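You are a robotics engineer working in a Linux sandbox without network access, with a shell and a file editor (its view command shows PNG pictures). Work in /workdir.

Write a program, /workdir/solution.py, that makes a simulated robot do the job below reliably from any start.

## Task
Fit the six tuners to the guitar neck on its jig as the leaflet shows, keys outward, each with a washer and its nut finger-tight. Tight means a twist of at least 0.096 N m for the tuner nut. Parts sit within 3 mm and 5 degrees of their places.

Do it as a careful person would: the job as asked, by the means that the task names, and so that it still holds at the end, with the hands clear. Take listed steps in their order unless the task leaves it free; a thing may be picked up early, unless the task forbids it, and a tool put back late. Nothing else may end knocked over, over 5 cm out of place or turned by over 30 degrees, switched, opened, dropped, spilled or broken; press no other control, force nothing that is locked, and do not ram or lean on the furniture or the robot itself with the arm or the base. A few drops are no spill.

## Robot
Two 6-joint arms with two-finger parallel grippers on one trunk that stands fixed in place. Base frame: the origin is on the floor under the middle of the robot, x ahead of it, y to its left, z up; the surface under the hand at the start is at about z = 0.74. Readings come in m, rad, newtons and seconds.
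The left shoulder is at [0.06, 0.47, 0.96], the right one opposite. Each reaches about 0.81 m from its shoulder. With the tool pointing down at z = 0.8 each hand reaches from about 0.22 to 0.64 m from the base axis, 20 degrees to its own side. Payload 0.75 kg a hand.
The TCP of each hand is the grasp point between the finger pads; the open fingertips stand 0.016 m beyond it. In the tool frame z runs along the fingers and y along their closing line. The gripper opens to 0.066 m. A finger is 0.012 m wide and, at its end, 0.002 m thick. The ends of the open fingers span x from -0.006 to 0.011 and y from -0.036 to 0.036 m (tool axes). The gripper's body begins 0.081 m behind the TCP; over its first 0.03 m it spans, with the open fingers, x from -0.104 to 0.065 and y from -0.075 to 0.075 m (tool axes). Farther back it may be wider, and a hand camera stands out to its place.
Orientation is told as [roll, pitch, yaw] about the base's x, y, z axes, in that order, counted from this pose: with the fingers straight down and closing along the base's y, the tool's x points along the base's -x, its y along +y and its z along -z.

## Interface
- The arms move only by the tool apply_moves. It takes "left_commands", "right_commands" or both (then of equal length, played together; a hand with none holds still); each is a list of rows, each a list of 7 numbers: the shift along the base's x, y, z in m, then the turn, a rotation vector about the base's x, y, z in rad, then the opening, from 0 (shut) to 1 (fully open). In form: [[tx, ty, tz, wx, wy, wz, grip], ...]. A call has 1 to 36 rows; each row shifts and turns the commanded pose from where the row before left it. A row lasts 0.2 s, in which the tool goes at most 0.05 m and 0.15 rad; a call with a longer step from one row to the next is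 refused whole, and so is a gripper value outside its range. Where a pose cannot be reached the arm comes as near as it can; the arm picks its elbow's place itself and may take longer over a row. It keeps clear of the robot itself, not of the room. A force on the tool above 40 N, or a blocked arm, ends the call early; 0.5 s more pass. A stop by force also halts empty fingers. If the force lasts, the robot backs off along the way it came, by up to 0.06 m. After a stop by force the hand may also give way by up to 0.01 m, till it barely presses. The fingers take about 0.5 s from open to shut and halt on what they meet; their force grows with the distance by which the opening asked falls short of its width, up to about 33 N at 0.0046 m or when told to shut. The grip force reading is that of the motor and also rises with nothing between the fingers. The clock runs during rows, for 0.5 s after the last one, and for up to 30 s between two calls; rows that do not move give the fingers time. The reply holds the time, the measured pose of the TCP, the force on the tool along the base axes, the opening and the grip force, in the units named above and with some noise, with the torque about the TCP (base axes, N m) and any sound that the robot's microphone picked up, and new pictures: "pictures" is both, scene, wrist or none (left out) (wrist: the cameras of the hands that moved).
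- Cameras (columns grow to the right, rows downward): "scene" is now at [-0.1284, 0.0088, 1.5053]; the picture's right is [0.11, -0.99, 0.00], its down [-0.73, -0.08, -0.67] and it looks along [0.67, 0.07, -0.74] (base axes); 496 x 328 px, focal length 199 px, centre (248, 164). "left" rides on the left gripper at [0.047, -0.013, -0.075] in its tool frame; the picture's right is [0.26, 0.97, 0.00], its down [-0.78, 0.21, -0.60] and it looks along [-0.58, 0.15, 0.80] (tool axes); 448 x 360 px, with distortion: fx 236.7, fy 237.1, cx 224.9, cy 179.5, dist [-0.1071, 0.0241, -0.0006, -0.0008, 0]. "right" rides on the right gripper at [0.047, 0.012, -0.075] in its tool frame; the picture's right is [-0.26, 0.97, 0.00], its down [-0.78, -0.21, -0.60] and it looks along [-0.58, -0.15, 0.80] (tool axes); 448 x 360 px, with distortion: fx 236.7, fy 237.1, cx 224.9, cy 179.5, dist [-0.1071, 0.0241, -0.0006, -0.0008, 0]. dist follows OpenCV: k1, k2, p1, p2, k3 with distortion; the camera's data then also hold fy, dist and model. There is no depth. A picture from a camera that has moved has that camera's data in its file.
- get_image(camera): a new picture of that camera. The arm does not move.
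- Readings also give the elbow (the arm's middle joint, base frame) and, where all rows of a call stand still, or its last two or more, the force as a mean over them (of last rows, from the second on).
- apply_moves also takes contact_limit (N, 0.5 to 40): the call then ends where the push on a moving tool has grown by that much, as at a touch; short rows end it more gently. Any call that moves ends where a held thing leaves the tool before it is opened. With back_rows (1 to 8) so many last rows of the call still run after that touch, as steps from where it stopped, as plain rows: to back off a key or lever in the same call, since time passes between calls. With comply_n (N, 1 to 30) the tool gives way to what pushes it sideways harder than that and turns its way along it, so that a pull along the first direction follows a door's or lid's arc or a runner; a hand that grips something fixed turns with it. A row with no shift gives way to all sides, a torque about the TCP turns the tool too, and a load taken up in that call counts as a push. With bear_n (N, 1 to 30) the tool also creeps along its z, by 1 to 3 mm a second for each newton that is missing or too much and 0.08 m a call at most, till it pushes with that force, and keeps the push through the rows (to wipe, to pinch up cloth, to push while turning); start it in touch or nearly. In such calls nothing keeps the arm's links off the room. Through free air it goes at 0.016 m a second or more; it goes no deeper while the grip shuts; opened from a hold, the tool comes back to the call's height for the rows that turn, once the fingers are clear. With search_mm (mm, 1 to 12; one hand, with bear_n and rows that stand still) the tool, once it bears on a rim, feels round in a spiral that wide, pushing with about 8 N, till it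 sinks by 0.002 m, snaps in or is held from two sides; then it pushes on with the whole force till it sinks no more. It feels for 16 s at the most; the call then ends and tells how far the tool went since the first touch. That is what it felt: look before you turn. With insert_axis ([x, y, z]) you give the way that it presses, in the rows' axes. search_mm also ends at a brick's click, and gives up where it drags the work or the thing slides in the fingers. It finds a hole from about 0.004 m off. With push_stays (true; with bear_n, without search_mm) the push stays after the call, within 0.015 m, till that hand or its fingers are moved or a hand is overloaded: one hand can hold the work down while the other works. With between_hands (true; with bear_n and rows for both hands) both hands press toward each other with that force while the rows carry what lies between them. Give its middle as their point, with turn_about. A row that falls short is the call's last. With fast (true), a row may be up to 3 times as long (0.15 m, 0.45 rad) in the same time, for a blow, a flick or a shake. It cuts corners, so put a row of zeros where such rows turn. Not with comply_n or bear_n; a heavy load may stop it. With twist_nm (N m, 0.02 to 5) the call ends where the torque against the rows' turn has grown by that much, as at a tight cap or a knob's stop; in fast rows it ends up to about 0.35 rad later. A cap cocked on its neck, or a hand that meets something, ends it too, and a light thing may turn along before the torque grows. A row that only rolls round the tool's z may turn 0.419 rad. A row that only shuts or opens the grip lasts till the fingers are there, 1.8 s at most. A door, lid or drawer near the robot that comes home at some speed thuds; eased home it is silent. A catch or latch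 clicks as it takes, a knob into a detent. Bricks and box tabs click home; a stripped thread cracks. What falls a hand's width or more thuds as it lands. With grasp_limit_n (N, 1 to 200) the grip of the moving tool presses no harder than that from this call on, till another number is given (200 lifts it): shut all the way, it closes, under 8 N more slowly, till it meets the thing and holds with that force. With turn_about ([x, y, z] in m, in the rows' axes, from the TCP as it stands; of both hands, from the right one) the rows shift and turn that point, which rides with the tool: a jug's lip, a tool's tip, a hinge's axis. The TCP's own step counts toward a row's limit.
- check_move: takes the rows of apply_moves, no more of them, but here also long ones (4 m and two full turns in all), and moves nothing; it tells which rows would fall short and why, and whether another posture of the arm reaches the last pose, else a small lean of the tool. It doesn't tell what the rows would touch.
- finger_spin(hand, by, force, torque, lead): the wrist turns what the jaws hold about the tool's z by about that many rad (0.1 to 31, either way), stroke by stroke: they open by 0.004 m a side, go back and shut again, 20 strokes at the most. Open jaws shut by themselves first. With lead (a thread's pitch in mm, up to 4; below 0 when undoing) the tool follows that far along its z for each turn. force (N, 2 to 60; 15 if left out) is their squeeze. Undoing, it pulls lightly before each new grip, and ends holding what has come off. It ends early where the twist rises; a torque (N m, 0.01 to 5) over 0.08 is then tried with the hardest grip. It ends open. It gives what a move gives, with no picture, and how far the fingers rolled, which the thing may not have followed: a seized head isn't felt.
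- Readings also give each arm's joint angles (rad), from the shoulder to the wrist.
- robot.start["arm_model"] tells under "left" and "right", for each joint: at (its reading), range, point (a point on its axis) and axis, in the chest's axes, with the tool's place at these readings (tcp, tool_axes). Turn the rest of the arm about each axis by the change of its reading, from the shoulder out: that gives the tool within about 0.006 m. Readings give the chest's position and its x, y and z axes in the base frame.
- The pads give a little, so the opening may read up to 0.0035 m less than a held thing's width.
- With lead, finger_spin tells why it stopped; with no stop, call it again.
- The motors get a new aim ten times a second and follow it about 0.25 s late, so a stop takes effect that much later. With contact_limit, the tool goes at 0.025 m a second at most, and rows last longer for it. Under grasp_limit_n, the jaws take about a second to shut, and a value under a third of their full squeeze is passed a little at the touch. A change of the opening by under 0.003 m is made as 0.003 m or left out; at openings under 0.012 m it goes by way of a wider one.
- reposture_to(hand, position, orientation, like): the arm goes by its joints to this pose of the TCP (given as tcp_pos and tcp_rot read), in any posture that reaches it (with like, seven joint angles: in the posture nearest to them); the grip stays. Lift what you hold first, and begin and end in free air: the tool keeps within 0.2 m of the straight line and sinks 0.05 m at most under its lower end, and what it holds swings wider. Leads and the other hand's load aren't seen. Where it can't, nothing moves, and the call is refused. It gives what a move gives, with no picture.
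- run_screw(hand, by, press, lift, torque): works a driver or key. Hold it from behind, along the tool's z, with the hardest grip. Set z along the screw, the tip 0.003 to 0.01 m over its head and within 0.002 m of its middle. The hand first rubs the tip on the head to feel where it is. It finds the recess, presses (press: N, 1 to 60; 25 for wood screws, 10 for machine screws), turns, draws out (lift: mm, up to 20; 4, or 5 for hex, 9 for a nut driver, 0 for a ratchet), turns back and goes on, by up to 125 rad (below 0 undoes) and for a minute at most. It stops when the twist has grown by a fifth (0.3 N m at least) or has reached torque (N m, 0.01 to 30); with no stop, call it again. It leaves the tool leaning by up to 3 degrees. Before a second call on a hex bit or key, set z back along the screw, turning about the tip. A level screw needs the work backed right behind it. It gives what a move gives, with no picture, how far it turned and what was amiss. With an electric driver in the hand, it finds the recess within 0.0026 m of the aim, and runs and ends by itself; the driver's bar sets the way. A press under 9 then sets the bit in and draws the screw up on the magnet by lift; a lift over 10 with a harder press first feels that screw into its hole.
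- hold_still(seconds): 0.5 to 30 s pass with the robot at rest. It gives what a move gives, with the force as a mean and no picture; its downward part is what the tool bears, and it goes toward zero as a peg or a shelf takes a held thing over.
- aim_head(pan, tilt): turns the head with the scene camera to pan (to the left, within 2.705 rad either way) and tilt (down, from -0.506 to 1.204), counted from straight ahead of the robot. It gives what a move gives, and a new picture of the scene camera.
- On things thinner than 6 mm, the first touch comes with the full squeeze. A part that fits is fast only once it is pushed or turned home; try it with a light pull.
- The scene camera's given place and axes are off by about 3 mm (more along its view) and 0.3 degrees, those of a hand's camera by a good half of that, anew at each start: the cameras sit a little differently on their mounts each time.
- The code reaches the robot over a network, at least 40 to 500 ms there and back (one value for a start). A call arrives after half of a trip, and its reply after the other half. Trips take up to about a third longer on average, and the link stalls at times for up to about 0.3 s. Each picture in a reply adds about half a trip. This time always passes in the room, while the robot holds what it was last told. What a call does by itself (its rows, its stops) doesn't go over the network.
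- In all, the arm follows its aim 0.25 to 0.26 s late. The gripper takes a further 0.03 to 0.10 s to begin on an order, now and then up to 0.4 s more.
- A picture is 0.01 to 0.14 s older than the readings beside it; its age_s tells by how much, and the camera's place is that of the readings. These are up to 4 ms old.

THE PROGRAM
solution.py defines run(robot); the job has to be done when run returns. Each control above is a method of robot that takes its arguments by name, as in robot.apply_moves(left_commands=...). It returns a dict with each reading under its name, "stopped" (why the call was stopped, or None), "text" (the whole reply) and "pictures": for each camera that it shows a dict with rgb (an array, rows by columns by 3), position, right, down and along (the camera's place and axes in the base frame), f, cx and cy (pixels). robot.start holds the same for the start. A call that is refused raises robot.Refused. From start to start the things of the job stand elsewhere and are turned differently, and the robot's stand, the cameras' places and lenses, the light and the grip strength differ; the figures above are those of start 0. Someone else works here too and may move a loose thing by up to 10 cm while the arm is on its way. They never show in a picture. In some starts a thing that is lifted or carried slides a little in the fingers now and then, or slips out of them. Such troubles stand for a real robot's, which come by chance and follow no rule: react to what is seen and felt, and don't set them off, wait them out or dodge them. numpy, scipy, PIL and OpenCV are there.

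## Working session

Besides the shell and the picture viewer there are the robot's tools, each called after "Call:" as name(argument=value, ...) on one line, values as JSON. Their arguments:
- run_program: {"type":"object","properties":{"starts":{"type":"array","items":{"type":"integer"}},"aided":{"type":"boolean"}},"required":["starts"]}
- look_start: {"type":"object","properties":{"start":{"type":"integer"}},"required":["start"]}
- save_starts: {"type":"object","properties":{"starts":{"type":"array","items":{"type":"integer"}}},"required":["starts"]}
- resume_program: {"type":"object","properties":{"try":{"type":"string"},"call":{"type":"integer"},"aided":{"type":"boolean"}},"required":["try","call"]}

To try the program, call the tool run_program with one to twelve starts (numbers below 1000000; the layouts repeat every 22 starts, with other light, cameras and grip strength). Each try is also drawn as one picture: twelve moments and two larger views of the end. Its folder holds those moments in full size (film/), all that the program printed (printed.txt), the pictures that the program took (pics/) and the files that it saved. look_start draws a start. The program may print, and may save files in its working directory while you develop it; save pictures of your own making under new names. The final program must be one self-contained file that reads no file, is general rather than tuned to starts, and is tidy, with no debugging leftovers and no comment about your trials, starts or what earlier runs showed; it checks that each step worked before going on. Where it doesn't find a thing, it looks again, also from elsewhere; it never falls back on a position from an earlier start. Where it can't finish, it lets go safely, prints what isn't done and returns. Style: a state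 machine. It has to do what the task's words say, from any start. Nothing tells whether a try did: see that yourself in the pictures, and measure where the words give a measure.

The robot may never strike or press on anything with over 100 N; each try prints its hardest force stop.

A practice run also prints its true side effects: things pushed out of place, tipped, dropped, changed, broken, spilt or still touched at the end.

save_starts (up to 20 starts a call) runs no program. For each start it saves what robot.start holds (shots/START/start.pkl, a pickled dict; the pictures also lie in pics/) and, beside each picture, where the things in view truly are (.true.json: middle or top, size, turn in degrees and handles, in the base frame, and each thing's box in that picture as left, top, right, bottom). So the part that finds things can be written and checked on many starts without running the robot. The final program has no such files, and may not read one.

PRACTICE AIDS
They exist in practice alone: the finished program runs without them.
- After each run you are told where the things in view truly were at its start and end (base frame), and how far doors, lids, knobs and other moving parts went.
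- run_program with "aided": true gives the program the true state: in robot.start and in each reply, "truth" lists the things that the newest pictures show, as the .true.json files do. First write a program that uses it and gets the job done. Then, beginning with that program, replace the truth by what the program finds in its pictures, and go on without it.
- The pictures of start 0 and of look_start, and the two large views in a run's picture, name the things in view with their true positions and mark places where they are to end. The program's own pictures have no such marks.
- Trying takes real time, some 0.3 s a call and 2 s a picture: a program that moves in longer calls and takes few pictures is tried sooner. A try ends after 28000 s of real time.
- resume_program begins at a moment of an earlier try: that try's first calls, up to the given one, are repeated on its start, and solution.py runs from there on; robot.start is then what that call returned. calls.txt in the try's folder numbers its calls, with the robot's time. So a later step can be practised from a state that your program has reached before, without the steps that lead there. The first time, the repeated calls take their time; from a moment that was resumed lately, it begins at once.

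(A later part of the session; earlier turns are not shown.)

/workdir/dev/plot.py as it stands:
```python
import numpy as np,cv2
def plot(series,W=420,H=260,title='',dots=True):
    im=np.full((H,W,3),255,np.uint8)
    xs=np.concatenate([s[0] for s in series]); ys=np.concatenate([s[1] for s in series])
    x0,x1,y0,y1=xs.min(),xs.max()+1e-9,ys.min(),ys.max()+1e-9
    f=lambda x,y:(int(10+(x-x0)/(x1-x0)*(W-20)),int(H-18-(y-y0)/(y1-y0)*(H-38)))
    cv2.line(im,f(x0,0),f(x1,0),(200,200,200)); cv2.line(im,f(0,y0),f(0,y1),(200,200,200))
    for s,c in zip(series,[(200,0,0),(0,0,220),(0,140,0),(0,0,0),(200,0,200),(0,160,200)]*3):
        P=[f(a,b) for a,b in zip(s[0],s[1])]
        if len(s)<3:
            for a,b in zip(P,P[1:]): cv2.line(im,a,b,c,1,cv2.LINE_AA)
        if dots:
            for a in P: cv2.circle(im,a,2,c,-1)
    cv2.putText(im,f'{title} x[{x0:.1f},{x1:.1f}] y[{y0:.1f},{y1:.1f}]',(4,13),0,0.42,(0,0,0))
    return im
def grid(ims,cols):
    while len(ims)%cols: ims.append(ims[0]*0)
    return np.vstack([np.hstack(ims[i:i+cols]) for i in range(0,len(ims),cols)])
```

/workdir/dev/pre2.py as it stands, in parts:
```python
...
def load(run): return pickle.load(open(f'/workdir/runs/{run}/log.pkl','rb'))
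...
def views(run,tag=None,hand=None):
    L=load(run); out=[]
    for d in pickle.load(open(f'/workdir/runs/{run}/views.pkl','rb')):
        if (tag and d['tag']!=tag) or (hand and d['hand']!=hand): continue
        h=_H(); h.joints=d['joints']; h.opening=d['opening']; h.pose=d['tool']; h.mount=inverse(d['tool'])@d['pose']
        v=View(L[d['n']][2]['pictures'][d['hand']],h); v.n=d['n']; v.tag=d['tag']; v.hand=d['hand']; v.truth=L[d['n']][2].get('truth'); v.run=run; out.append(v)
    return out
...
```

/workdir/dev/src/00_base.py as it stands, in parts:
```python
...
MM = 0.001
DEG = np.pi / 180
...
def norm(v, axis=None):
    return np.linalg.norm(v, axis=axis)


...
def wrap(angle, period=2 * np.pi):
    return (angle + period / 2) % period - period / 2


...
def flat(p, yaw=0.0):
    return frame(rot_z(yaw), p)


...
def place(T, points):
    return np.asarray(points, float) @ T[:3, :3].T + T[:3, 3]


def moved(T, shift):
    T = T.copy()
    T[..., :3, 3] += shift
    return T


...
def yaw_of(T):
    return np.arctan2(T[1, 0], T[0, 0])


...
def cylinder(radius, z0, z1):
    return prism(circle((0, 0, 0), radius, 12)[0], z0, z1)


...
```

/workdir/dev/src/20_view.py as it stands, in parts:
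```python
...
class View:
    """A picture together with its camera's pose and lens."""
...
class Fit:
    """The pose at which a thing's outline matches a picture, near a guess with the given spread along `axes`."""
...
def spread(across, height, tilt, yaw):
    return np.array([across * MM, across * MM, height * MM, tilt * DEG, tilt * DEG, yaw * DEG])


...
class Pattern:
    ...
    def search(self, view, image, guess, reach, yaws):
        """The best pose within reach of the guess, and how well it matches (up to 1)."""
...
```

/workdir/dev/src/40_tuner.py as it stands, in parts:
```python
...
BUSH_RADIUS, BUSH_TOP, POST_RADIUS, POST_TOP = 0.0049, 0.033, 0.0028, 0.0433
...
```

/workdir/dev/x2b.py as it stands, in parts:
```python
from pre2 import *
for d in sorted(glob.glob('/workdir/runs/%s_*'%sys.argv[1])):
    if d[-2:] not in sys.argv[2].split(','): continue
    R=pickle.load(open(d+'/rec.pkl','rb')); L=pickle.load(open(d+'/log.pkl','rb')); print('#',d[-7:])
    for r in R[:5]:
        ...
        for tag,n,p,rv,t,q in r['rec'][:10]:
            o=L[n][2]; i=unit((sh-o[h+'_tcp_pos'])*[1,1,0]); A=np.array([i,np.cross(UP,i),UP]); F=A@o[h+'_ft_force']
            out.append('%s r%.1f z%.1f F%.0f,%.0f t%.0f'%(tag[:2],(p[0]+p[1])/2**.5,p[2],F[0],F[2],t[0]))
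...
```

```bash
cd /workdir/dev; cat pre2.py | head -60; grep -h -A9 "^plan" /workdir/runs/051_start0/out.txt | head -120
```

```text
import glob,pickle,sys
exec(''.join(open(_f).read() for _f in sorted(glob.glob('/workdir/dev/src/*.py'))))
trace=print
from plot import plot,grid
np.set_printoptions(suppress=True,linewidth=200,precision=2)
def load(run): return pickle.load(open(f'/workdir/runs/{run}/log.pkl','rb'))
class _H: pass
def views(run,tag=None,hand=None):
    L=load(run); out=[]
    for d in pickle.load(open(f'/workdir/runs/{run}/views.pkl','rb')):
        if (tag and d['tag']!=tag) or (hand and d['hand']!=hand): continue
        h=_H(); h.joints=d['joints']; h.opening=d['opening']; h.pose=d['tool']; h.mount=inverse(d['tool'])@d['pose']
        v=View(L[d['n']][2]['pictures'][d['hand']],h); v.n=d['n']; v.tag=d['tag']; v.hand=d['hand']; v.truth=L[d['n']][2].get('truth'); v.run=run; out.append(v)
    return out
def sv(name,im): cv2.imwrite('/workdir/v/'+name,np.clip(im,0,255).astype(np.uint8)[...,::-1])
def draw(v,sets,sc=2,crop=None,gamma=1.0,label=None):
    im=cv2.resize((255*(v.rgb/255)**gamma).astype(np.uint8),None,fx=sc,fy=sc,interpolation=cv2.INTER_CUBIC)
    for P,c in zip(sets,[(0,255,0),(0,255,255),(255,0,255),(255,255,0),(60,120,255)]*9):
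        if len(P):
            for q in v.project(P): cv2.circle(im,tuple(np.clip(np.round((q+.5)*sc-.5),-9999,9999).astype(int)),1,c,-1)
    if crop is not None:
        c,r=crop; u=np.round((v.project(np.array(c))+.5)*sc).astype(int); r=int(r*sc); im=cv2.copyMakeBorder(im,2*r,2*r,2*r,2*r,0); u=np.clip(u,-r,[448*sc+r,360*sc+r]).astype(int); im=im[u[1]+r:u[1]+3*r,u[0]+r:u[0]+3*r]
    im=np.ascontiguousarray(im[::-1,::-1]); cv2.putText(im,str(label if label is not None else getattr(v,'n','')),(3,14),0,0.5,(255,255,0)); return im
plan right [ 511.97 -197.25] lean 30 az 240 cost 1.71 seat 0 spot None
== pick_tuner [60]
near 87 0.72 [-0.26  0.05 -0.19]
== seat_tuner [81]
in hand 54 0.78 [-0.02  0.14 -0.07] [-0.17  0.7  -0.19]
== slide_tuner [86]
== withdraw_tuner [96]
== set_tuner_down [97]
== choose_tuner [108]
plan right [ 397.45 -288.93] lean 30 az 240 cost 2.23 seat 0 spot None
== pick_tuner [108]
near 71 0.66 [ 0.54 -1.22 -0.07]
== seat_tuner [122]
in hand 50 0.81 [-0.09  0.1  -0.04] [-0.05  0.39 -0.37]
== slide_tuner [124]
== right_tuner [140]
sunk 3.5
== check_tuner [146]
truth [(0, [0.752, 0.795])]
--
plan right [ 517.13 -199.14] lean 22 az 240 cost 1.27 seat 2 spot None
== pick_tuner [148]
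near 101 0.81 [-0.02  0.64  0.02]
== seat_tuner [162]
in hand 68 0.81 [ 0.04  0.24 -0.11] [-0.68  0.44 -0.69]
== slide_tuner [167]
== right_tuner [177]
sunk -2.9
== withdraw_tuner [181]
== set_tuner_down [182]
--
plan right [ 507.01 -467.96] lean 22 az 240 cost 1.85 seat 2 spot None
== pick_tuner [192]
near 93 0.78 [ 0.28 -0.42 -0.01]
== seat_tuner [204]
in hand 73 0.91 [ 0.4   0.63 -1.98] [-0.04 -0.04 -0.93]
== slide_tuner [207]
== right_tuner [218]
sunk 3.6
== check_tuner [224]
truth [(0, [0.752, 0.795])]
--
plan right [ 521.28 -197.21] lean -24 az 230 cost 1.25 seat 1 spot None
== pick_tuner [226]
near 87 0.69 [ 0.15 -0.28  0.15]
== seat_tuner [238]
in hand 77 0.73 [0.23 0.16 0.07] [ 0.13 -0.04  0.04]
== slide_tuner [240]
== right_tuner [250]
sunk 3.0
== check_tuner [256]
truth [(0, [0.752, 0.795])]
--
plan right [ 474.69 -284.52] lean 22 az 260 cost 1.58 seat 4 spot None
== pick_tuner [258]
near 81 0.74 [ 0.6  -0.05 -0.08]
== seat_tuner [266]
in hand 49 0.65 [-1.22 -4.99 -4.18] [-10.14   1.81   7.02]
== slide_tuner [270]
== withdraw_tuner [279]
== set_tuner_down [280]
== choose_tuner [289]
plan right [ 564.73 -453.45] lean 22 az 190 cost 1.89 seat 4 spot None
== pick_tuner [289]
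near 118 0.86 [-0.54  0.17 -0.19]
== seat_tuner [300]
in hand 75 0.95 [ 0.3  -0.04 -1.25] [-0.18  1.46  0.46]
== slide_tuner [304]
== right_tuner [312]
sunk 0.6
== withdraw_tuner [316]
== set_tuner_down [317]
--
plan right [ 566.75 -454.14] lean 22 az 230 cost 2.02 seat 4 spot None
== pick_tuner [326]
near 113 0.84 [-0.05  0.33 -0.15]
== seat_tuner [339]
in hand 77 0.92 [ 0.28  0.42 -1.22] [-0.79  0.44 -0.94]
== slide_tuner [344]
== right_tuner [351]
sunk 0.1
== withdraw_tuner [355]
== set_tuner_down [356]
--
plan right [ 570.12 -451.32] lean 22 az 260 cost 2.14 seat 4 spot None
== pick_tuner [366]
near 81 0.73 [-0.23  0.5  -0.03]
== seat_tuner [378]
in hand 50 0.83 [-0.1  -0.06  0.02] [ 0.22 -0.06  0.4 ]
== slide_tuner [382]
== right_tuner [390]
sunk 3.9
== check_tuner [396]
truth [(0, [0.752, 0.795])]
--
plan right [ 473.26 -281.03] lean 12 az 90 cost 1.16 seat 3 spot None
== pick_tuner [398]
near 91 0.86 [ 0.29  0.04 -0.08]
== seat_tuner [410]
in hand 37 0.63 [-0.12 -0.05 -0.01] [-0.    0.19  0.26]
== slide_tuner [412]
== right_tuner [422]
sunk 2.9
== check_tuner [428]
truth [(0, [0.752, 0.795])]
--
plan right [ 712.57 -254.56] lean -36 az 50 cost 1.02 seat 5 spot (array([ 510.  , -266.67]), 3.0)
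== pick_tuner [430]
== set_tuner_down [439]
== choose_tuner [448]
plan right [ 510.98 -266.15] lean -12 az 230 cost 0.64 seat 5 spot None
== pick_tuner [448]
near 93 0.74 [0.01 0.03 0.11]
== seat_tuner [461]
in hand 68 0.69 [0.22 0.09 0.05] [-0.02 -0.3   0.29]
== slide_tuner [463]
== right_tuner [469]
sunk -0.9
== withdraw_tuner [473]
== set_tuner_down [474]
```

```bash
cd /workdir/dev; cat > x2c.py <<'E'
from pre2 import *
import re
for d in sorted(glob.glob('/workdir/runs/%s_*'%sys.argv[1])):
    txt=open(d+'/out.txt').read()
    R=pickle.load(open(d+'/rec.pkl','rb'))
    log=pickle.load(open(d+'/log.pkl','rb'))
    blocks=[(int(m.group(1)),b) for m,b in zip(re.finditer(r'== seat_tuner \[(\d+)\]',txt),re.split(r'== seat_tuner',txt)[1:]) if '== right_tuner' in b or '== withdraw_tuner' in b]
    print(d[-8:])
    for r,(n,b) in zip(R,blocks):
        h=r['hand']
        def tl(k):
            e=log[k][2]; 
            if not e.get('truth'): return None
            while h+'_tcp_pos' not in log[k][2]: k-=1
            p=np.array(log[k][2][h+'_tcp_pos'])
            t=min([t for t in e['truth'] if t['name']=='tuner'],key=lambda t:norm(np.array(t['centre'])-p))
            return t['tilt']
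        ih=re.search('in hand (.*)',b).group(1)
        tag,_,p,rv,t,q=r['rec'][0]
        print(h[0],r['seat'],'%d/%d'%r['par'],'tilt seq',[tl(k) for k in range(n-3,n+3)],'|',re.sub(' +',' ',ih),'| model %.1f true %d'%(norm(rv[:2]),t[0]))
E
python3 x2c.py 051
```

```text
1_start0
r 0 30/240 tilt seq [0, 0, 0, 0, 11, 6] | 54 0.78 [-0.02 0.14 -0.07] [-0.17 0.7 -0.19] | model 7.2 true 8
r 0 30/240 tilt seq [0, 0, 0, 0, 7, 7] | 50 0.81 [-0.09 0.1 -0.04] [-0.05 0.39 -0.37] | model 5.7 true 6
r 2 22/240 tilt seq [0, 0, 0, 0, 9, 6] | 68 0.81 [ 0.04 0.24 -0.11] [-0.68 0.44 -0.69] | model 6.7 true 7
r 2 22/240 tilt seq [0, 0, 0, 0, 6, 7] | 73 0.91 [ 0.4 0.63 -1.98] [-0.04 -0.04 -0.93] | model 5.8 true 6
r 1 -24/230 tilt seq [0, 0, 1, 1, 7, 7] | 77 0.73 [0.23 0.16 0.07] [ 0.13 -0.04 0.04] | model 5.7 true 6
r 4 22/260 tilt seq [0, 0, 0, 0, 7, 7] | 49 0.65 [-1.22 -4.99 -4.18] [-10.14 1.81 7.02] | model 6.7 true 16
r 4 22/190 tilt seq [0, 0, 1, 1, 6, 6] | 75 0.95 [ 0.3 -0.04 -1.25] [-0.18 1.46 0.46] | model 6.9 true 8
r 4 22/230 tilt seq [0, 0, 0, 0, 40, 7] | 77 0.92 [ 0.28 0.42 -1.22] [-0.79 0.44 -0.94] | model 6.8 true 8
r 4 22/260 tilt seq [0, 0, 0, 0, 7, 7] | 50 0.83 [-0.1 -0.06 0.02] [ 0.22 -0.06 0.4 ] | model 6.9 true 7
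r 3 12/90 tilt seq [0, 0, 0, 0, 6, 6] | 37 0.63 [-0.12 -0.05 -0.01] [-0. 0.19 0.26] | model 5.1 true 5
r 5 -12/230 tilt seq [0, 0, 1, 1, 7, 7] | 68 0.69 [0.22 0.09 0.05] [-0.02 -0.3 0.29] | model 6.4 true 7
r 5 -12/260 tilt seq [0, 0, 1, 1, 6, 6] | 71 0.79 [-0.04 0.27 0.07] [ 0.56 -0.11 -0.17] | model 5.6 true 6
_start10
l 0 12/270 tilt seq [0, 0, 0, 0, 6, 6] | 40 0.69 [-0.14 -0.14 -0.02] [-0.04 0.27 0.5 ] | model 5.5 true 5
l 1 -24/220 tilt seq [0, 0, 0, 0, 7, 6] | 62 0.61 [ 0.15 0.33 -0.02] [ 0.1 -0.1 -0.63] | model 6.4 true 6
r 2 30/250 tilt seq [0, 0, 0, 0, 6, 6] | 44 0.79 [-0.09 0.42 -0.03] [ 0.32 0.02 -0.79] | model 6.1 true 6
r 3 -24/250 tilt seq [0, 0, 0, 0, 7, 7] | 69 0.66 [-0.23 0.36 -0.03] [ 0.34 0.56 -1.91] | model 7.1 true 7
r 4 22/250 tilt seq [0, 0, 0, 0, 7, 7] | 53 0.79 [-0.05 0.36 -0.05] [ 0.03 0.17 -0.73] | model 5.9 true 6
l 5 0/230 tilt seq [0, 0, 1, 1, 7, 7] | 65 0.72 [0. 0.15 0.02] [ 0.22 -0.23 0.5 ] | model 5.2 true 6
_start11
r 0 12/260 tilt seq [0, 0, 0, 0, 6, 6] | 56 0.81 [0.01 0.23 0. ] [0.26 0.13 0.28] | model 5.8 true 5
r 1 12/100 tilt seq [0, 0, 0, 0, 7, 7] | 41 0.68 [ 0.02 -0.21 -0.01] [-0.05 -0.18 0.66] | model 5.9 true 6
r 2 -12/100 tilt seq [0, 0, 0, 0, 7, 7] | 56 0.73 [-0.12 -0.24 0.1 ] [-0.4 -0.33 -0.15] | model 6.0 true 6
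r 2 12/260 tilt seq [0, 0, 0, 0, 6, 6] | 48 0.74 [-0.05 -0.08 0.02] [0.12 0.08 0.96] | model 7.2 true 7
r 2 -12/130 tilt seq [0, 0, 0, 0, 7, 7] | 51 0.57 [0.04 0.53 0.03] [-0.54 -0.49 -1.28] | model 6.3 true 6
r 4 0/130 tilt seq [0, 0, 1, 1, 7, 7] | 62 0.78 [-0.81 1.34 2.9 ] [ 6.4 4.73 -1.85] | model 6.9 true 10
r 4 0/100 tilt seq [0, 0, 0, 0, 7, 6] | 41 0.59 [-0.13 -0.26 0.06] [-0.11 -0.61 -0.27] | model 6.5 true 6
r 4 12/260 tilt seq [0, 0, 1, 1, 6, 6] | 51 0.84 [-0.04 -0. 0.05] [ 0.22 -0.73 1.19] | model 6.8 true 6
r 4 -24/110 tilt seq [0, 0, 0, 0, 7, 7] | 57 0.64 [-0.46 2.04 1.96] [11.42 3.81 -2.63] | model 6.7 true 11
r 4 0/130 tilt seq [0, 0, 0, 0, 6, 6] | 54 0.62 [-0.03 -0.12 0.06] [ 0.2 -0.81 -0.11] | model 6.2 true 6
r 3 12/100 tilt seq [0, 0, 0, 0, 7, 7] | 41 0.66 [-0.04 0.1 0.01] [ 0.02 -0.02 -0.25] | model 6.3 true 6
r 5 38/80 tilt seq [0, 0, 1, 1, 8, 8] | 12 0.63 [-0.18 -0.32 -0.04] [ 0.15 -0.06 -0.5 ] | model 6.6 true 8
r 5 12/130 tilt seq [0, 0, 0, 0, 6, 6] | 44 0.56 [-0.04 0.1 -0. ] [ 0.04 -0.04 -0.47] | model 5.8 true 6
_start13
l 0 22/130 tilt seq [0, 0, 0, 0, 17, 6] | 68 0.89 [ 0.13 -0.12 -0.03] [-0.07 0.28 0.15] | model 5.7 true 6
r 2 38/240 tilt seq [0, 0, 0, 0, 6, 7] | 46 0.81 [-0.06 0.4 -1.26] [-0.57 0.32 -0.06] | model 5.9 true 6
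r 2 38/210 tilt seq [0, 0, 0, 0, 43, 7] | 63 0.88 [ 0.18 -0.03 -1.84] [-1.32 0. -8.98] | model 7.5 true 9
l 1 -24/190 tilt seq [0, 0, 0, 0, 7, 7] | 72 0.73 [-0.02 0.13 3.76] [-1.14 6.36 0.09] | model 6.9 true 6
l 1 -24/190 tilt seq [0, 0, 1, 1, 7, 7] | 70 0.67 [ 0.14 -0.11 2.99] [-0.05 4.63 0.43] | model 6.8 true 5
r 4 30/240 tilt seq [0, 0, 0, 0, 7, 7] | 50 0.88 [-0.14 0.2 -0.06] [ 0. 0.51 -0.35] | model 5.6 true 6
r 3 30/70 tilt seq [0, 0, 0, 0, 6, 6] | 10 0.56 [0.09 0.14 0.02] [0.03 0.04 0.51] | model 5.2 true 5
r 5 -24/190 tilt seq [0, 0, 1, 1, 7, 7] | 70 0.68 [-0.11 0.1 0.02] [ 0.07 0.46 -0.36] | model 7.1 true 7
_start19
l 0 12/170 tilt seq [0, 0, 1, 1, 11, 6] | 70 0.83 [0.14 0.09 0.03] [-0.02 -0.31 0.21] | model 6.1 true 5
l 0 0/110 tilt seq [0, 0, 1, 1, 6, 6] | 53 0.63 [ 0.1 -0.33 -0. ] [-0.07 0.02 0.49] | model 6.9 true 6
l 0 12/170 tilt seq [0, 0, 0, 0, 11, 6] | 64 0.76 [0.16 0.05 0.03] [-0.02 -0.16 0.32] | model 7.2 true 7
r 0 30/260 tilt seq [0, 0, 0, 0, 6, 6] | 38 0.68 [ 0.08 -0.08 -0.01] [-0.11 0.18 0.1 ] | model 7.4 true 8
l 0 0/110 tilt seq [0, 0, 1, 1, 6, 6] | 60 0.71 [ 0.03 -0.35 0.02] [-0.49 0.04 0.46] | model 7.2 true 6
r 1 -24/230 tilt seq [0, 0, 0, 0, 7, 7] | 76 0.68 [ 0.68 1.01 -0.04] [ 2.31 -2.33 0.57] | model 7.1 true 10
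r 1 -24/260 tilt seq [0, 0, 1, 1, 7, 7] | 80 0.75 [-0.32 2.11 1.23] [ 1.97 0.85 -2.34] | model 7.0 true 9
l 1 -24/210 tilt seq [0, 0, 0, 0, 7, 7] | 72 0.66 [1.25 1.25 1.61] [ 0.66 -2.03 1.59] | model 6.7 true 8
r 1 -24/230 tilt seq [0, 0, 0, 0, 6, 6] | 56 0.53 [0. 0.4 0.05] [ 0.4 0.24 -0.25] | model 5.7 true 6
r 2 22/260 tilt seq [0, 0, 0, 0, 6, 6] | 50 0.81 [-0.06 0.2 -0. ] [-0.24 -0.57 -0.06] | model 5.9 true 5
r 4 12/260 tilt seq [0, 0, 0, 0, 6, 6] | 55 0.87 [-0.21 -0.07 0.02] [0.35 0.16 0.96] | model 5.9 true 6
r 3 12/100 tilt seq [0, 0, 0, 0, 7, 7] | 38 0.61 [ 0.03 -0.03 -0.01] [-0.12 0.21 0.23] | model 6.2 true 6
r 3 -12/260 tilt seq [0, 0, 0, 0, 7, 7] | 53 0.6 [0.09 0.15 0.05] [ 0.19 -0.04 0.2 ] | model 5.5 true 6
1_start2
l 0 12/250 tilt seq [0, 0, 0, 0, 7, 7] | 49 0.67 [ 0.02 -0.06 0. ] [-0.11 -0.1 0.13] | model 5.6 true 6
l 1 -24/230 tilt seq [0, 0, 1, 1, 6, 6] | 82 0.75 [ 0.01 0.42 -0.02] [ 0.45 0.02 -0.55] | model 6.2 true 5
l 1 -24/230 tilt seq [0, 0, 0, 0, 7, 7] | 82 0.79 [-0.23 0.22 -0.02] [0.26 0.31 2.04] | model 7.0 true 6
l 1 -24/200 tilt seq [0, 0, 0, 0, 7, 7] | 73 0.72 [-0.73 0.02 2.02] [-2.3 5.96 -1.24] | model 6.9 true 8
l 1 -24/170 tilt seq [0, 0, 1, 1, 8, 8] | 61 0.59 [-0.53 0.28 1.75] [0.32 4.63 3.18] | model 6.9 true 5
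l 1 -24/200 tilt seq [0, 0, 0, 0, 7, 7] | 74 0.69 [-0.03 0.35 1.65] [-1.15 3.22 -0.62] | model 7.3 true 7
l 1 -24/230 tilt seq [0, 0, 0, 0, 6, 6] | 83 0.78 [-0.09 0.47 -0.05] [ 0.53 0.18 -0.92] | model 6.6 true 6
l 1 -24/170 tilt seq [0, 0, 0, 0, 7, 7] | 82 0.78 [-0.95 0.26 1.95] [ 0.8 5.74 -0.04] | model 7.1 true 5
l 1 30/70 tilt seq [0, 0, 1, 1, 6, 6] | 26 0.87 [ 0.04 0.23 -0.01] [ 0.03 -0.08 0.44] | model 6.8 true 6
r 2 38/250 tilt seq [0, 0, 0, 0, 6, 6] | 35 0.83 [ 0.73 2.51 -3.66] [ 7.36 -2.67 -1.24] | model 7.9 true 4
r 2 38/220 tilt seq [0, 0, 0, 0, 6, 6] | 56 0.76 [ 1.1 1.25 -3.34] [ 0.23 -0.31 -0.92] | model 7.4 true 6
l 2 -12/260 tilt seq [0, 0, 0, 0, 7, 7] | 47 0.64 [-0.99 -3.51 -2.73] [-7.08 1.55 0.65] | model 6.9 true 7
l 2 -12/230 tilt seq [0, 0, 0, 0, 7, 7] | 71 0.73 [-0.04 -0.06 -0.05] [-0. 0.17 0.23] | model 6.0 true 5
l 2 12/110 tilt seq [0, 0, 0, 0, 20, 7] | 53 0.65 [ 0.03 0.03 -0.05] [0.16 0.37 1.17] | model 7.0 true 8
```

```bash
cd /workdir/dev; cat > x2d.py <<'E'
from pre2 import *
import re
D=[]
for d in sorted(glob.glob('/workdir/runs/051_*')+glob.glob('/workdir/runs/050_*')):
    run=d.split('/')[-1]
    txt=open(d+'/out.txt').read()
    V=views(run,'seat_tuner')
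    for m in re.finditer(r'== seat_tuner \[(\d+)\]',txt):
        n=int(m.group(1)); st=pickle.load(open(d+'/ck/%d.pkl'%n,'rb'))[2]
        v=[v for v in V if v.n>n]
        if not v: continue
        v=v[0]; guess=v.tool@st['held']
        t=min([t for t in v.truth if t['name']=='tuner'],key=lambda t:norm(np.array(t['centre'])-place(guess,[0.0145,0,0.02])))
        D.append((run,v,guess,t))
pickle.dump([(r,vars(v),g,t) for r,v,g,t in D],open('inhand.pkl','wb')); print(len(D))
E
python3 x2d.py
cat > x2e.py <<'E'
from pre2 import *
D=pickle.load(open('inhand.pkl','rb'))
from multiprocessing import Pool
def f(a):
    run,vv,guess,t=a
    v=View.__new__(View); vars(v).update(vv)
    out=[]
    for k in (0,1.5,3,4.5):
        fs=[Fit(v,whole_tuner_outline,moved(guess,v.tool[:3,2]*k*MM)@flat((0,0,0),y*DEG),spread(0.6,0.3,0.6,3),(3,2,1.5,1.5)) for y in (0,-8,8)]
        b=max(fs,key=lambda f:f.count); out.append((b.count,b.share,wrap(yaw_of(b.pose)-yaw_of(guess))/DEG))
    top=place(guess,cylinder(POST_RADIUS,0.04,POST_TOP))[:,2].max()
    return '%s %4d dz %4.1f dyaw %3.0f | '%(run[:12].ljust(12),v.n,(t['foot_top_z'][1]-top)*1e3,wrap(t['yaw']-yaw_of(guess)/DEG,180))+' | '.join('%3d %.2f %3.0f'%o for o in out)
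with Pool(8) as p: print('\n'.join(p.map(f,D)))
E
nproc; python3 x2e.py
```

```text
178
2
050_start0     72 dz  3.5 dyaw -88 |  61 0.86   0 |  62 0.87  -0 |  50 0.69  -1 |  49 0.65  -1
050_start0     88 dz  9.7 dyaw -87 |  18 0.22   9 |  21 0.25   8 |  17 0.20   7 |  15 0.18   7
050_start0    109 dz 12.9 dyaw -87 |  13 0.16  -7 |  15 0.16  -7 |  17 0.18  -7 |  24 0.25   1
050_start0    128 dz  9.7 dyaw  90 |  15 0.17  -9 |  26 0.30  -1 |  24 0.27  -5 |  27 0.30  -2
050_start0    166 dz 11.4 dyaw -88 |  19 0.19   1 |  24 0.24   4 |  23 0.22   1 |  21 0.20   1
050_start0    194 dz 10.0 dyaw -89 |  18 0.18   7 |  23 0.22   4 |  22 0.21   0 |  22 0.21   2
050_start0    247 dz -20.0 dyaw  90 |   1 0.02   8 |   0 0.00   0 |   0 0.00   0 |   0 0.00   0
050_start0    280 dz  2.3 dyaw -90 |  47 0.80  -0 |  51 0.78  -1 |  52 0.75  -2 |  53 0.76  -1
050_start0    296 dz 10.9 dyaw -88 |  10 0.14   7 |  16 0.23   1 |  15 0.21   1 |  13 0.18   2
050_start0    318 dz 11.4 dyaw -88 |  10 0.13  -8 |  12 0.16  -7 |  14 0.18  -8 |  19 0.22  -7
050_start0    356 dz  7.6 dyaw  89 |  63 0.67  -0 |  42 0.43  -2 |  38 0.40  -2 |  49 0.48  -4
050_start0    384 dz  8.0 dyaw  87 |  63 0.67  -2 |  44 0.46  -2 |  47 0.51  -4 |  49 0.48  -4
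050_start0    423 dz  7.0 dyaw  89 |  29 0.34  -6 |  30 0.32  -2 |  26 0.27  -2 |  24 0.25  -4
050_start0    462 dz  3.9 dyaw  88 |  59 0.82  -1 |  51 0.71  -2 |  41 0.53  -2 |  26 0.33  -3
050_start10    53 dz  3.3 dyaw  90 |  38 0.60   1 |  41 0.65   1 |  33 0.53  -1 |  34 0.52  -2
050_start10    72 dz  3.7 dyaw -90 |  39 0.62   1 |  41 0.65   1 |  32 0.52  -1 |  34 0.52  -1
050_start10    90 dz  5.0 dyaw -89 |  45 0.70   3 |  48 0.76   2 |  28 0.43   1 |  34 0.52   0
050_start10   133 dz  2.2 dyaw  90 |  66 0.63  -0 |  61 0.58  -1 |  41 0.39  -2 |  33 0.30  -6
050_start10   151 dz  0.5 dyaw  90 |  66 0.63   2 |  61 0.58   1 |  63 0.60   1 |  62 0.60   0
050_start10   168 dz -1.7 dyaw  90 |  78 0.76  -0 |  71 0.70  -1 |  63 0.62  -1 |  57 0.56  -2
050_start10   183 dz -1.2 dyaw -90 |  73 0.72   0 |  70 0.69  -0 |  61 0.60  -1 |  48 0.48  -1
050_start10   198 dz -1.4 dyaw  90 |  74 0.73  -0 |  67 0.66  -1 |  63 0.62  -2 |  48 0.48  -5
050_start10   213 dz -1.8 dyaw -90 |  71 0.70   0 |  68 0.67   1 |  61 0.60  -1 |  47 0.47  -4
050_start10   229 dz -1.4 dyaw -90 |  77 0.76   0 |  69 0.68  -0 |  61 0.60  -1 |  50 0.50  -4
050_start10   264 dz  2.8 dyaw -90 |  67 0.64  -0 |  57 0.55  -1 |  41 0.40  -1 |  29 0.27  -6
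050_start10   280 dz  1.6 dyaw -89 |  66 0.62   3 |  57 0.53   3 |  51 0.49   2 |  41 0.39   0
050_start10   296 dz  1.3 dyaw -90 |  70 0.67   2 |  54 0.51   2 |  50 0.48   1 |  39 0.37  -1
050_start10   312 dz -1.3 dyaw -90 |  72 0.72   1 |  66 0.64   0 |  58 0.57  -1 |  53 0.53  -1
050_start10   327 dz -0.8 dyaw  90 |  75 0.75   1 |  68 0.68   0 |  56 0.56  -0 |  55 0.55  -1
050_start10   342 dz -1.1 dyaw  86 |  65 0.65  -3 |  71 0.72  -3 |  64 0.63  -3 |  48 0.48  -6
050_start10   359 dz -1.3 dyaw  89 |  74 0.77  -0 |  68 0.69  -1 |  64 0.67  -2 |  48 0.49  -4
050_start10   396 dz  2.9 dyaw  90 |  63 0.60   0 |  55 0.53  -1 |  43 0.41  -1 |  30 0.28  -6
050_start10   412 dz  1.1 dyaw -89 |  68 0.65   2 |  58 0.55   2 |  50 0.48   2 |  41 0.39   0
050_start10   429 dz -1.4 dyaw  89 |  71 0.70  -0 |  71 0.70  -1 |  62 0.61  -1 |  54 0.53  -2
050_start10   460 dz  4.4 dyaw  90 |  51 0.85  -1 |  52 0.88  -1 |  53 0.87  -1 |  41 0.64  -2
050_start10   476 dz  4.0 dyaw -89 |  54 0.84   0 |  57 0.89   0 |  54 0.83   0 |  49 0.72   0
050_start10   494 dz  4.7 dyaw -90 |  49 0.77  -1 |  50 0.77  -1 |  51 0.78  -1 |  36 0.55  -2
050_start10   513 dz  7.5 dyaw -89 |  40 0.56   3 |  41 0.56   3 |  25 0.35   1 |  37 0.50  -0
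050_start11    55 dz  4.9 dyaw -90 |  48 0.75  -0 |  47 0.72   0 |  42 0.63  -0 |  39 0.57  -0
050_start11    71 dz  6.1 dyaw -89 |  53 0.80   1 |  44 0.65   1 |  42 0.61   1 |  32 0.48  -1
050_start11    88 dz  7.6 dyaw -89 |  52 0.79   0 |  45 0.66   0 |  45 0.65   0 |  34 0.50  -2
050_start11   103 dz  7.4 dyaw -88 |  51 0.72   2 |  48 0.68   2 |  40 0.57   2 |  28 0.41   1
050_start11   136 dz  1.4 dyaw -89 |  40 0.68   1 |  39 0.65   1 |  34 0.59   1 |  17 0.27   1
050_start11   150 dz  3.0 dyaw  89 |  40 0.67  -1 |  39 0.64  -1 |  38 0.64  -0 |  13 0.21   1
050_start11   166 dz  2.7 dyaw  84 |  39 0.59  -6 |  38 0.57  -6 |  32 0.48  -7 |  30 0.45  -6
050_start11   204 dz  5.0 dyaw -89 |  49 0.63   0 |  47 0.59  -4 |  45 0.54  -3 |  26 0.31  -2
050_start11   219 dz  4.3 dyaw -90 |  52 0.68   0 |  46 0.59  -0 |  30 0.37  -2 |  25 0.31   1
050_start11   238 dz  3.9 dyaw  87 |  43 0.54  -2 |  43 0.56  -2 |  42 0.55  -2 |  28 0.34  -3
050_start11   256 dz  5.8 dyaw -86 |  53 0.70   4 |  41 0.55   4 |  35 0.44   0 |  19 0.23   2
050_start11   272 dz  7.3 dyaw -87 |  46 0.58   0 |  41 0.51  -1 |  36 0.44  -1 |  23 0.28   2
050_start11   301 dz  4.2 dyaw -90 |  57 0.66  -1 |  57 0.66   1 |  46 0.53   2 |  42 0.50   5
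050_start11   316 dz  4.8 dyaw -89 |  65 0.73   1 |  58 0.65   1 |  46 0.51   3 |  34 0.40   5
050_start11   331 dz  4.2 dyaw -90 |  65 0.73  -0 |  59 0.67   0 |  50 0.56   1 |  36 0.40   1
050_start11   362 dz  2.3 dyaw -90 |  45 0.73   0 |  39 0.63   0 |  33 0.54   0 |  18 0.25 -10
050_start11   376 dz  2.4 dyaw -90 |  44 0.71  -0 |  40 0.65  -0 |  27 0.44   0 |  14 0.22   1
050_start11   392 dz  2.6 dyaw -90 |  40 0.63  -1 |  31 0.52  -0 |  31 0.50  -0 |  14 0.20 -10
050_start11   415 dz -12.2 dyaw -90 |   0 0.00   0 |   2 0.04  -8 |   3 0.06  -8 |   2 0.04  -8
050_start11   445 dz  2.7 dyaw -90 |  15 0.54  -8 |  14 0.54  -0 |  12 0.44   8 |   9 0.33   0
050_start11   468 dz 14.9 dyaw  82 |  20 0.62   1 |  19 0.59  -7 |  13 0.43  -1 |  14 0.45  -8
050_start11   482 dz 14.8 dyaw  81 |  18 0.55   1 |  21 0.64   8 |  20 0.59   8 |  20 0.61  -8
050_start11   508 dz -10.1 dyaw  75 |   1 0.11  -7 |   1 0.06  -9 |   1 0.05  -8 |   3 0.12  -7
050_start13    73 dz  2.9 dyaw  89 |  73 0.91   0 |  71 0.88   0 |  68 0.82   0 |  54 0.68   2
050_start13    87 dz  2.6 dyaw  88 |  75 0.93  -0 |  75 0.93  -0 |  65 0.78  -0 |  45 0.56   1
050_start13   101 dz 12.7 dyaw  84 |  16 0.20   0 |  18 0.22  -8 |  15 0.19  -9 |  22 0.26  -3
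050_start13   122 dz 10.3 dyaw  85 |  51 0.62  -2 |  47 0.57  -2 |  36 0.44  -2 |  35 0.42  -2
050_start13   144 dz  6.5 dyaw  88 |  71 0.87  -0 |  67 0.82  -0 |  61 0.73   0 |  46 0.55  -0
050_start13   160 dz  8.8 dyaw  87 |  65 0.79  -1 |  57 0.69  -1 |  45 0.54  -1 |  40 0.48  -1
050_start13   180 dz  9.3 dyaw  84 |  66 0.80  -1 |  52 0.63  -1 |  46 0.55   0 |  45 0.52   1
050_start13   233 dz -1.0 dyaw -86 |  38 0.70   3 |  46 0.82   5 |  44 0.80   5 |  45 0.80   5
050_start13   251 dz  3.9 dyaw -89 |  20 0.35   0 |  42 0.68  -1 |  49 0.71  -1 |  48 0.67  -1
050_start13   270 dz  9.9 dyaw  85 |  16 0.24  -9 |  16 0.28   9 |  18 0.26  -9 |  16 0.24  -0
050_start13   284 dz  8.9 dyaw  86 |  14 0.23   0 |  16 0.27   8 |  16 0.25  -1 |  18 0.24  -9
050_start13   314 dz 17.4 dyaw   2 |   6 0.23   9 |  13 0.45  -0 |  12 0.40  -0 |  10 0.37   0
050_start13   359 dz  1.5 dyaw  88 |  46 0.96  -1 |  41 0.84  -0 |  33 0.65   2 |  33 0.63   2
050_start13   375 dz  4.8 dyaw  87 |  33 0.46 -10 |  35 0.51  -8 |  27 0.40  -8 |  22 0.36  -8
050_start13   405 dz  6.7 dyaw  88 |  30 0.45  -6 |  39 0.57  -5 |  20 0.30  -0 |  16 0.25   0
050_start13   421 dz  7.4 dyaw  86 |  28 0.42   2 |  31 0.40  -5 |  33 0.43  -4 |  27 0.38  -2
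050_start13   451 dz  5.4 dyaw  89 |  62 0.75  -1 |  65 0.78  -0 |  51 0.61   0 |  40 0.50   0
050_start13   483 dz  6.2 dyaw  90 |  64 0.78  -0 |  66 0.80   0 |  52 0.63   0 |  42 0.55   1
050_start13   511 dz  7.0 dyaw  89 |  60 0.72  -0 |  63 0.77   0 |  50 0.60   0 |  40 0.51   1
050_start19    74 dz  4.3 dyaw -89 |  66 0.79   0 |  57 0.67  -0 |  48 0.57   2 |  45 0.54   3
050_start19    89 dz  9.5 dyaw -90 |  39 0.46   0 |  27 0.33  -0 |  24 0.28  -0 |  20 0.24  -4
050_start19   104 dz 19.1 dyaw  89 |  11 0.13   1 |   9 0.11   1 |  18 0.20  -7 |  20 0.22  -8
050_start19   121 dz 18.2 dyaw  89 |   6 0.07  -7 |  11 0.13  -7 |  19 0.22  -2 |  18 0.20  -2
050_start19   136 dz 19.1 dyaw  90 |  12 0.15  -6 |  12 0.15  -7 |  10 0.12  -7 |  17 0.19  -2
050_start19   153 dz 18.5 dyaw  90 |   9 0.11   1 |  14 0.16 -10 |  12 0.14  -1 |  20 0.22  -2
050_start19   170 dz 20.1 dyaw  88 |  12 0.14  -7 |  10 0.12  -7 |   9 0.11  -8 |  18 0.20  -9
050_start19   207 dz  4.6 dyaw -90 |  67 0.80   0 |  55 0.64   0 |  40 0.47   1 |  40 0.48   1
050_start19   222 dz 13.2 dyaw  88 |  17 0.20  -2 |  16 0.19  -1 |  24 0.28   1 |  29 0.34  -4
050_start19   240 dz 11.8 dyaw  89 |  27 0.29  -1 |  34 0.36  -2 |  34 0.36  -2 |  32 0.33  -2
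050_start19   261 dz  6.2 dyaw  87 |  57 0.57  -2 |  56 0.55  -2 |  53 0.51  -1 |  45 0.44  -1
050_start19   297 dz 22.4 dyaw  75 |  11 0.10   7 |  11 0.10   0 |  11 0.10   7 |   9 0.08   0
050_start19   327 dz 28.0 dyaw  74 |   8 0.08  -9 |   4 0.04  -9 |   9 0.09  -8 |   8 0.08  -8
050_start19   366 dz 28.7 dyaw  73 |   9 0.09  -9 |   5 0.05   1 |  10 0.10  -2 |   7 0.07   0
050_start19   452 dz  3.5 dyaw -89 |  38 0.67   0 |  37 0.63   0 |  37 0.61  -1 |  29 0.48  -2
050_start19   469 dz  9.6 dyaw -84 |  18 0.31   0 |  11 0.21  -8 |  10 0.16   1 |   5 0.08  -8
050_start19   488 dz 10.8 dyaw -82 |  24 0.29   8 |  18 0.21   7 |  13 0.16  -0 |  21 0.27  -1
050_start19   507 dz  9.6 dyaw -86 |  17 0.21   2 |  18 0.23  -1 |  19 0.26  -8 |  20 0.24   5
050_start2     54 dz -21.4 dyaw  89 |  10 0.11   0 |  10 0.11   0 |   7 0.08  -8 |   8 0.09  -0
050_start2     78 dz 10.4 dyaw -87 |  40 0.36  -9 |  38 0.34  -8 |  22 0.19  -1 |  27 0.23   5
050_start2     96 dz  1.9 dyaw -90 |  69 0.60   4 |  70 0.60   0 |  67 0.57  -1 |  49 0.40  -6
050_start2    112 dz  3.6 dyaw  89 |  63 0.54   1 |  66 0.57  -0 |  65 0.56  -3 |  52 0.43  -7
050_start2    166 dz -0.6 dyaw  88 |  66 0.68  -1 |  59 0.60  -1 |  46 0.47  -0 |  27 0.28  -0
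050_start2    180 dz  1.0 dyaw  90 |  59 0.63   0 |  55 0.59  -0 |  60 0.65  -1 |  36 0.38   0
050_start2    196 dz  0.2 dyaw  90 |  63 0.67   0 |  54 0.57   0 |  53 0.57  -1 |  36 0.38   0
050_start2    229 dz  4.2 dyaw  89 |  34 0.74  -2 |  33 0.73  -3 |  33 0.72  -3 |  25 0.53  -5
050_start2    252 dz  7.6 dyaw -89 |  10 0.21   1 |  15 0.28   6 |   9 0.16   6 |   9 0.17   6
050_start2    277 dz  3.8 dyaw -89 |  34 0.74  -0 |  35 0.74  -1 |  36 0.78  -1 |  34 0.72  -2
050_start2    298 dz  6.2 dyaw -89 |  19 0.34   6 |  17 0.29   9 |  13 0.22   9 |  17 0.28   8
050_start2    317 dz  3.6 dyaw -88 |  32 0.67   1 |  34 0.72   0 |  27 0.57  -1 |  27 0.59  -3
050_start2    335 dz  5.8 dyaw -89 |  35 0.70   0 |  32 0.65  -0 |  31 0.62  -1 |  29 0.57  -1
050_start2    359 dz 12.6 dyaw -88 |  13 0.23   9 |  12 0.27  -7 |   9 0.18   1 |  13 0.22   9
051_start0     84 dz  3.4 dyaw -88 |  47 0.70  -0 |  54 0.75  -0 |  56 0.75  -1 |  56 0.75  -1
051_start0    124 dz  3.7 dyaw -90 |  50 0.82  -0 |  57 0.83  -1 |  51 0.73  -1 |  55 0.76  -1
051_start0    165 dz  3.6 dyaw -89 |  67 0.80  -1 |  75 0.86  -1 |  73 0.85  -1 |  61 0.69  -2
051_start0    207 dz  2.9 dyaw -89 |  66 0.84  -1 |  72 0.91  -1 |  72 0.87  -1 |  68 0.79  -1
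051_start0    240 dz  0.5 dyaw -89 |  76 0.72   0 |  63 0.60  -0 |  63 0.59  -1 |  39 0.36  -2
051_start0    268 dz  3.7 dyaw -88 |  17 0.25   0 |  13 0.19  -0 |  18 0.28  -8 |  20 0.25  -3
051_start0    302 dz  3.2 dyaw -89 |  58 0.75   0 |  63 0.81  -0 |  67 0.83  -0 |  65 0.76  -0
051_start0    342 dz  3.9 dyaw  90 |  71 0.85  -1 |  76 0.89  -1 |  72 0.85  -1 |  63 0.74  -2
051_start0    380 dz  3.3 dyaw -89 |  50 0.83   0 |  47 0.76   0 |  40 0.62  -3 |  39 0.59  -3
051_start0    412 dz  1.5 dyaw -89 |  37 0.63   0 |  34 0.58   0 |  31 0.52  -0 |  20 0.34   2
051_start0    463 dz  1.2 dyaw -89 |  68 0.69   0 |  56 0.58  -0 |  62 0.61  -1 |  55 0.53  -2
051_start0    496 dz  1.0 dyaw -89 |  69 0.77  -0 |  53 0.60  -0 |  59 0.63  -1 |  55 0.59  -3
051_start10    64 dz  3.9 dyaw  90 |  40 0.69   0 |  43 0.73   1 |  39 0.66   1 |  34 0.56  -2
051_start10    99 dz  2.3 dyaw  90 |  60 0.59  -1 |  63 0.62  -1 |  51 0.50  -1 |  40 0.38   0
051_start10   128 dz  3.3 dyaw -89 |  45 0.80  -1 |  55 0.89  -1 |  49 0.77  -1 |  46 0.70  -2
051_start10   162 dz  0.8 dyaw  88 |  69 0.66  -2 |  55 0.51  -3 |  57 0.53  -3 |  44 0.40  -5
051_start10   195 dz  3.9 dyaw -89 |  53 0.79  -1 |  58 0.84  -1 |  61 0.88  -1 |  54 0.78  -1
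051_start10   245 dz  2.8 dyaw  90 |  65 0.72   1 |  58 0.64  -0 |  55 0.62  -1 |  53 0.62  -2
051_start11    50 dz  6.0 dyaw  90 |  56 0.81   0 |  54 0.78   0 |  36 0.51  -0 |  39 0.55  -0
051_start11    80 dz  2.0 dyaw -89 |  41 0.68   1 |  40 0.66   1 |  37 0.65   1 |  16 0.23  -8
051_start11   112 dz  5.3 dyaw -89 |  57 0.74  -0 |  45 0.60  -0 |  44 0.54  -3 |  27 0.33  -1
051_start11   145 dz  4.9 dyaw -89 |  49 0.75   1 |  47 0.70   1 |  39 0.58   1 |  33 0.49  -3
051_start11   185 dz  5.7 dyaw -89 |  52 0.58  -2 |  38 0.41   1 |  34 0.37   3 |  29 0.30   4
051_start11   218 dz  5.0 dyaw  89 |  48 0.57  -3 |  44 0.53   2 |  48 0.58   2 |  43 0.51   4
051_start11   252 dz  5.4 dyaw -89 |  43 0.62   2 |  48 0.69   1 |  31 0.44  -1 |  28 0.41   1
051_start11   292 dz  4.7 dyaw -89 |  47 0.76   1 |  49 0.73   1 |  46 0.69   1 |  31 0.46  -2
051_start11   328 dz  5.2 dyaw -90 |  53 0.54  -0 |  46 0.47   1 |  29 0.29   4 |  20 0.19   6
051_start11   371 dz  4.7 dyaw -90 |  53 0.61  -0 |  47 0.55   1 |  49 0.59   3 |  44 0.53   5
051_start11   407 dz  2.1 dyaw -90 |  41 0.66  -0 |  39 0.63  -0 |  25 0.41  -0 |  17 0.24 -10
051_start11   439 dz  3.1 dyaw -89 |  15 0.75  -7 |  13 0.65  -8 |   9 0.53  -8 |   3 0.14  -8
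051_start11   500 dz  3.2 dyaw -90 |  44 0.56  -0 |  59 0.74   0 |  60 0.76   1 |  57 0.70   2
051_start13    83 dz  3.3 dyaw  89 |  68 0.89   0 |  66 0.84   0 |  59 0.76   2 |  50 0.62   2
051_start13   125 dz  3.3 dyaw  86 |  48 0.83  -0 |  47 0.82  -1 |  44 0.77  -1 |  46 0.81  -3
051_start13   170 dz  2.4 dyaw  80 |  56 0.80 -10 |  59 0.84 -10 |  55 0.75 -10 |  57 0.76 -10
051_start13   212 dz  2.5 dyaw -89 |  60 0.56   1 |  66 0.60   0 |  59 0.55  -0 |  42 0.38   0
051_start13   257 dz  2.3 dyaw -88 |  47 0.41  -1 |  59 0.52  -1 |  54 0.47  -1 |  39 0.34  -1
051_start13   289 dz  4.4 dyaw  90 |  49 0.89  -0 |  48 0.87  -1 |  45 0.79  -1 |  48 0.75  -1
051_start13   324 dz  1.3 dyaw -90 |  11 0.58   1 |  12 0.55  -0 |  11 0.38  -0 |  11 0.39   0
051_start13   351 dz  0.8 dyaw -90 |  68 0.66  -0 |  61 0.60  -0 |  54 0.53   1 |  42 0.41   1
051_start19    80 dz  5.3 dyaw -90 |  69 0.82   0 |  57 0.68   0 |  50 0.60   2 |  47 0.56   2
051_start19   114 dz  5.5 dyaw -89 |  53 0.63   0 |  45 0.54   1 |  43 0.47  -1 |  42 0.45  -1
051_start19   156 dz  5.4 dyaw -89 |  65 0.77   0 |  56 0.65   0 |  49 0.57   1 |  35 0.42   2
051_start19   191 dz  4.1 dyaw -89 |  38 0.68   0 |  35 0.60  -1 |  37 0.65  -1 |  38 0.66  -2
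051_start19   231 dz  5.6 dyaw -89 |  59 0.69   0 |  49 0.58   1 |  41 0.48   2 |  44 0.48  -0
051_start19   257 dz  0.9 dyaw -89 |  62 0.57  -0 |  57 0.52  -1 |  56 0.51  -1 |  52 0.47  -2
051_start19   297 dz  2.1 dyaw -90 |  63 0.59  -1 |  62 0.58  -1 |  60 0.53  -2 |  62 0.54  -2
051_start19   332 dz  2.7 dyaw  90 |  60 0.57  -1 |  53 0.51  -1 |  46 0.44  -2 |  37 0.34  -1
051_start19   370 dz  1.0 dyaw -90 |  55 0.52  -0 |  63 0.58  -1 |  60 0.56  -1 |  55 0.49  -2
051_start19   398 dz  3.4 dyaw -89 |  50 0.81  -0 |  45 0.70  -1 |  42 0.63  -2 |  37 0.56  -2
051_start19   424 dz  3.9 dyaw -89 |  55 0.87   1 |  47 0.73   1 |  45 0.68   1 |  39 0.58   0
051_start19   452 dz  1.3 dyaw -90 |  40 0.65   0 |  37 0.60   0 |  39 0.64   0 |  23 0.37   2
051_start19   487 dz  1.5 dyaw -89 |  62 0.68   3 |  58 0.62   3 |  49 0.54  -1 |  34 0.35   0
051_start2     61 dz  2.9 dyaw  89 |  49 0.67   0 |  46 0.63  -0 |  49 0.67  -0 |  36 0.51  -4
051_start2     92 dz  0.7 dyaw  90 |  82 0.75  -1 |  70 0.65  -1 |  64 0.60  -1 |  38 0.34   1
051_start2    137 dz  0.5 dyaw -87 |  80 0.76   2 |  63 0.60   2 |  61 0.56   0 |  53 0.49  -1
051_start2    175 dz  1.7 dyaw  88 |  60 0.54  -0 |  58 0.53  -1 |  69 0.62  -2 |  69 0.62  -2
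051_start2    211 dz  1.3 dyaw -90 |  59 0.54   1 |  60 0.55   2 |  64 0.58   2 |  53 0.48   2
051_start2    251 dz  1.3 dyaw  89 |  66 0.59  -0 |  55 0.50  -1 |  68 0.61  -2 |  69 0.61  -2
051_start2    290 dz  0.3 dyaw  89 |  82 0.77  -1 |  63 0.60  -1 |  62 0.59  -1 |  44 0.42  -0
051_start2    330 dz  0.8 dyaw  89 |  59 0.53   0 |  58 0.52   0 |  65 0.58   1 |  48 0.43   0
051_start2    375 dz  0.6 dyaw  90 |  26 0.87   1 |  26 0.84   1 |  17 0.40  -9 |  15 0.35  -9
051_start2    405 dz  3.9 dyaw -90 |  36 0.78  -1 |  38 0.83  -1 |  34 0.72  -1 |  30 0.62  -2
051_start2    443 dz  2.7 dyaw -89 |  50 0.70  -0 |  50 0.69  -1 |  51 0.69  -0 |  53 0.70  -1
051_start2    499 dz  3.1 dyaw  89 |  26 0.35   1 |  25 0.34   1 |  32 0.44  -3 |  35 0.48  -4
051_start2    536 dz  3.2 dyaw  89 |  71 0.73   0 |  71 0.72   0 |  59 0.60  -1 |  61 0.60  -5
051_start2    581 dz  3.9 dyaw -89 |  60 0.74   2 |  56 0.69   1 |  49 0.60   2 |  32 0.38   5
```

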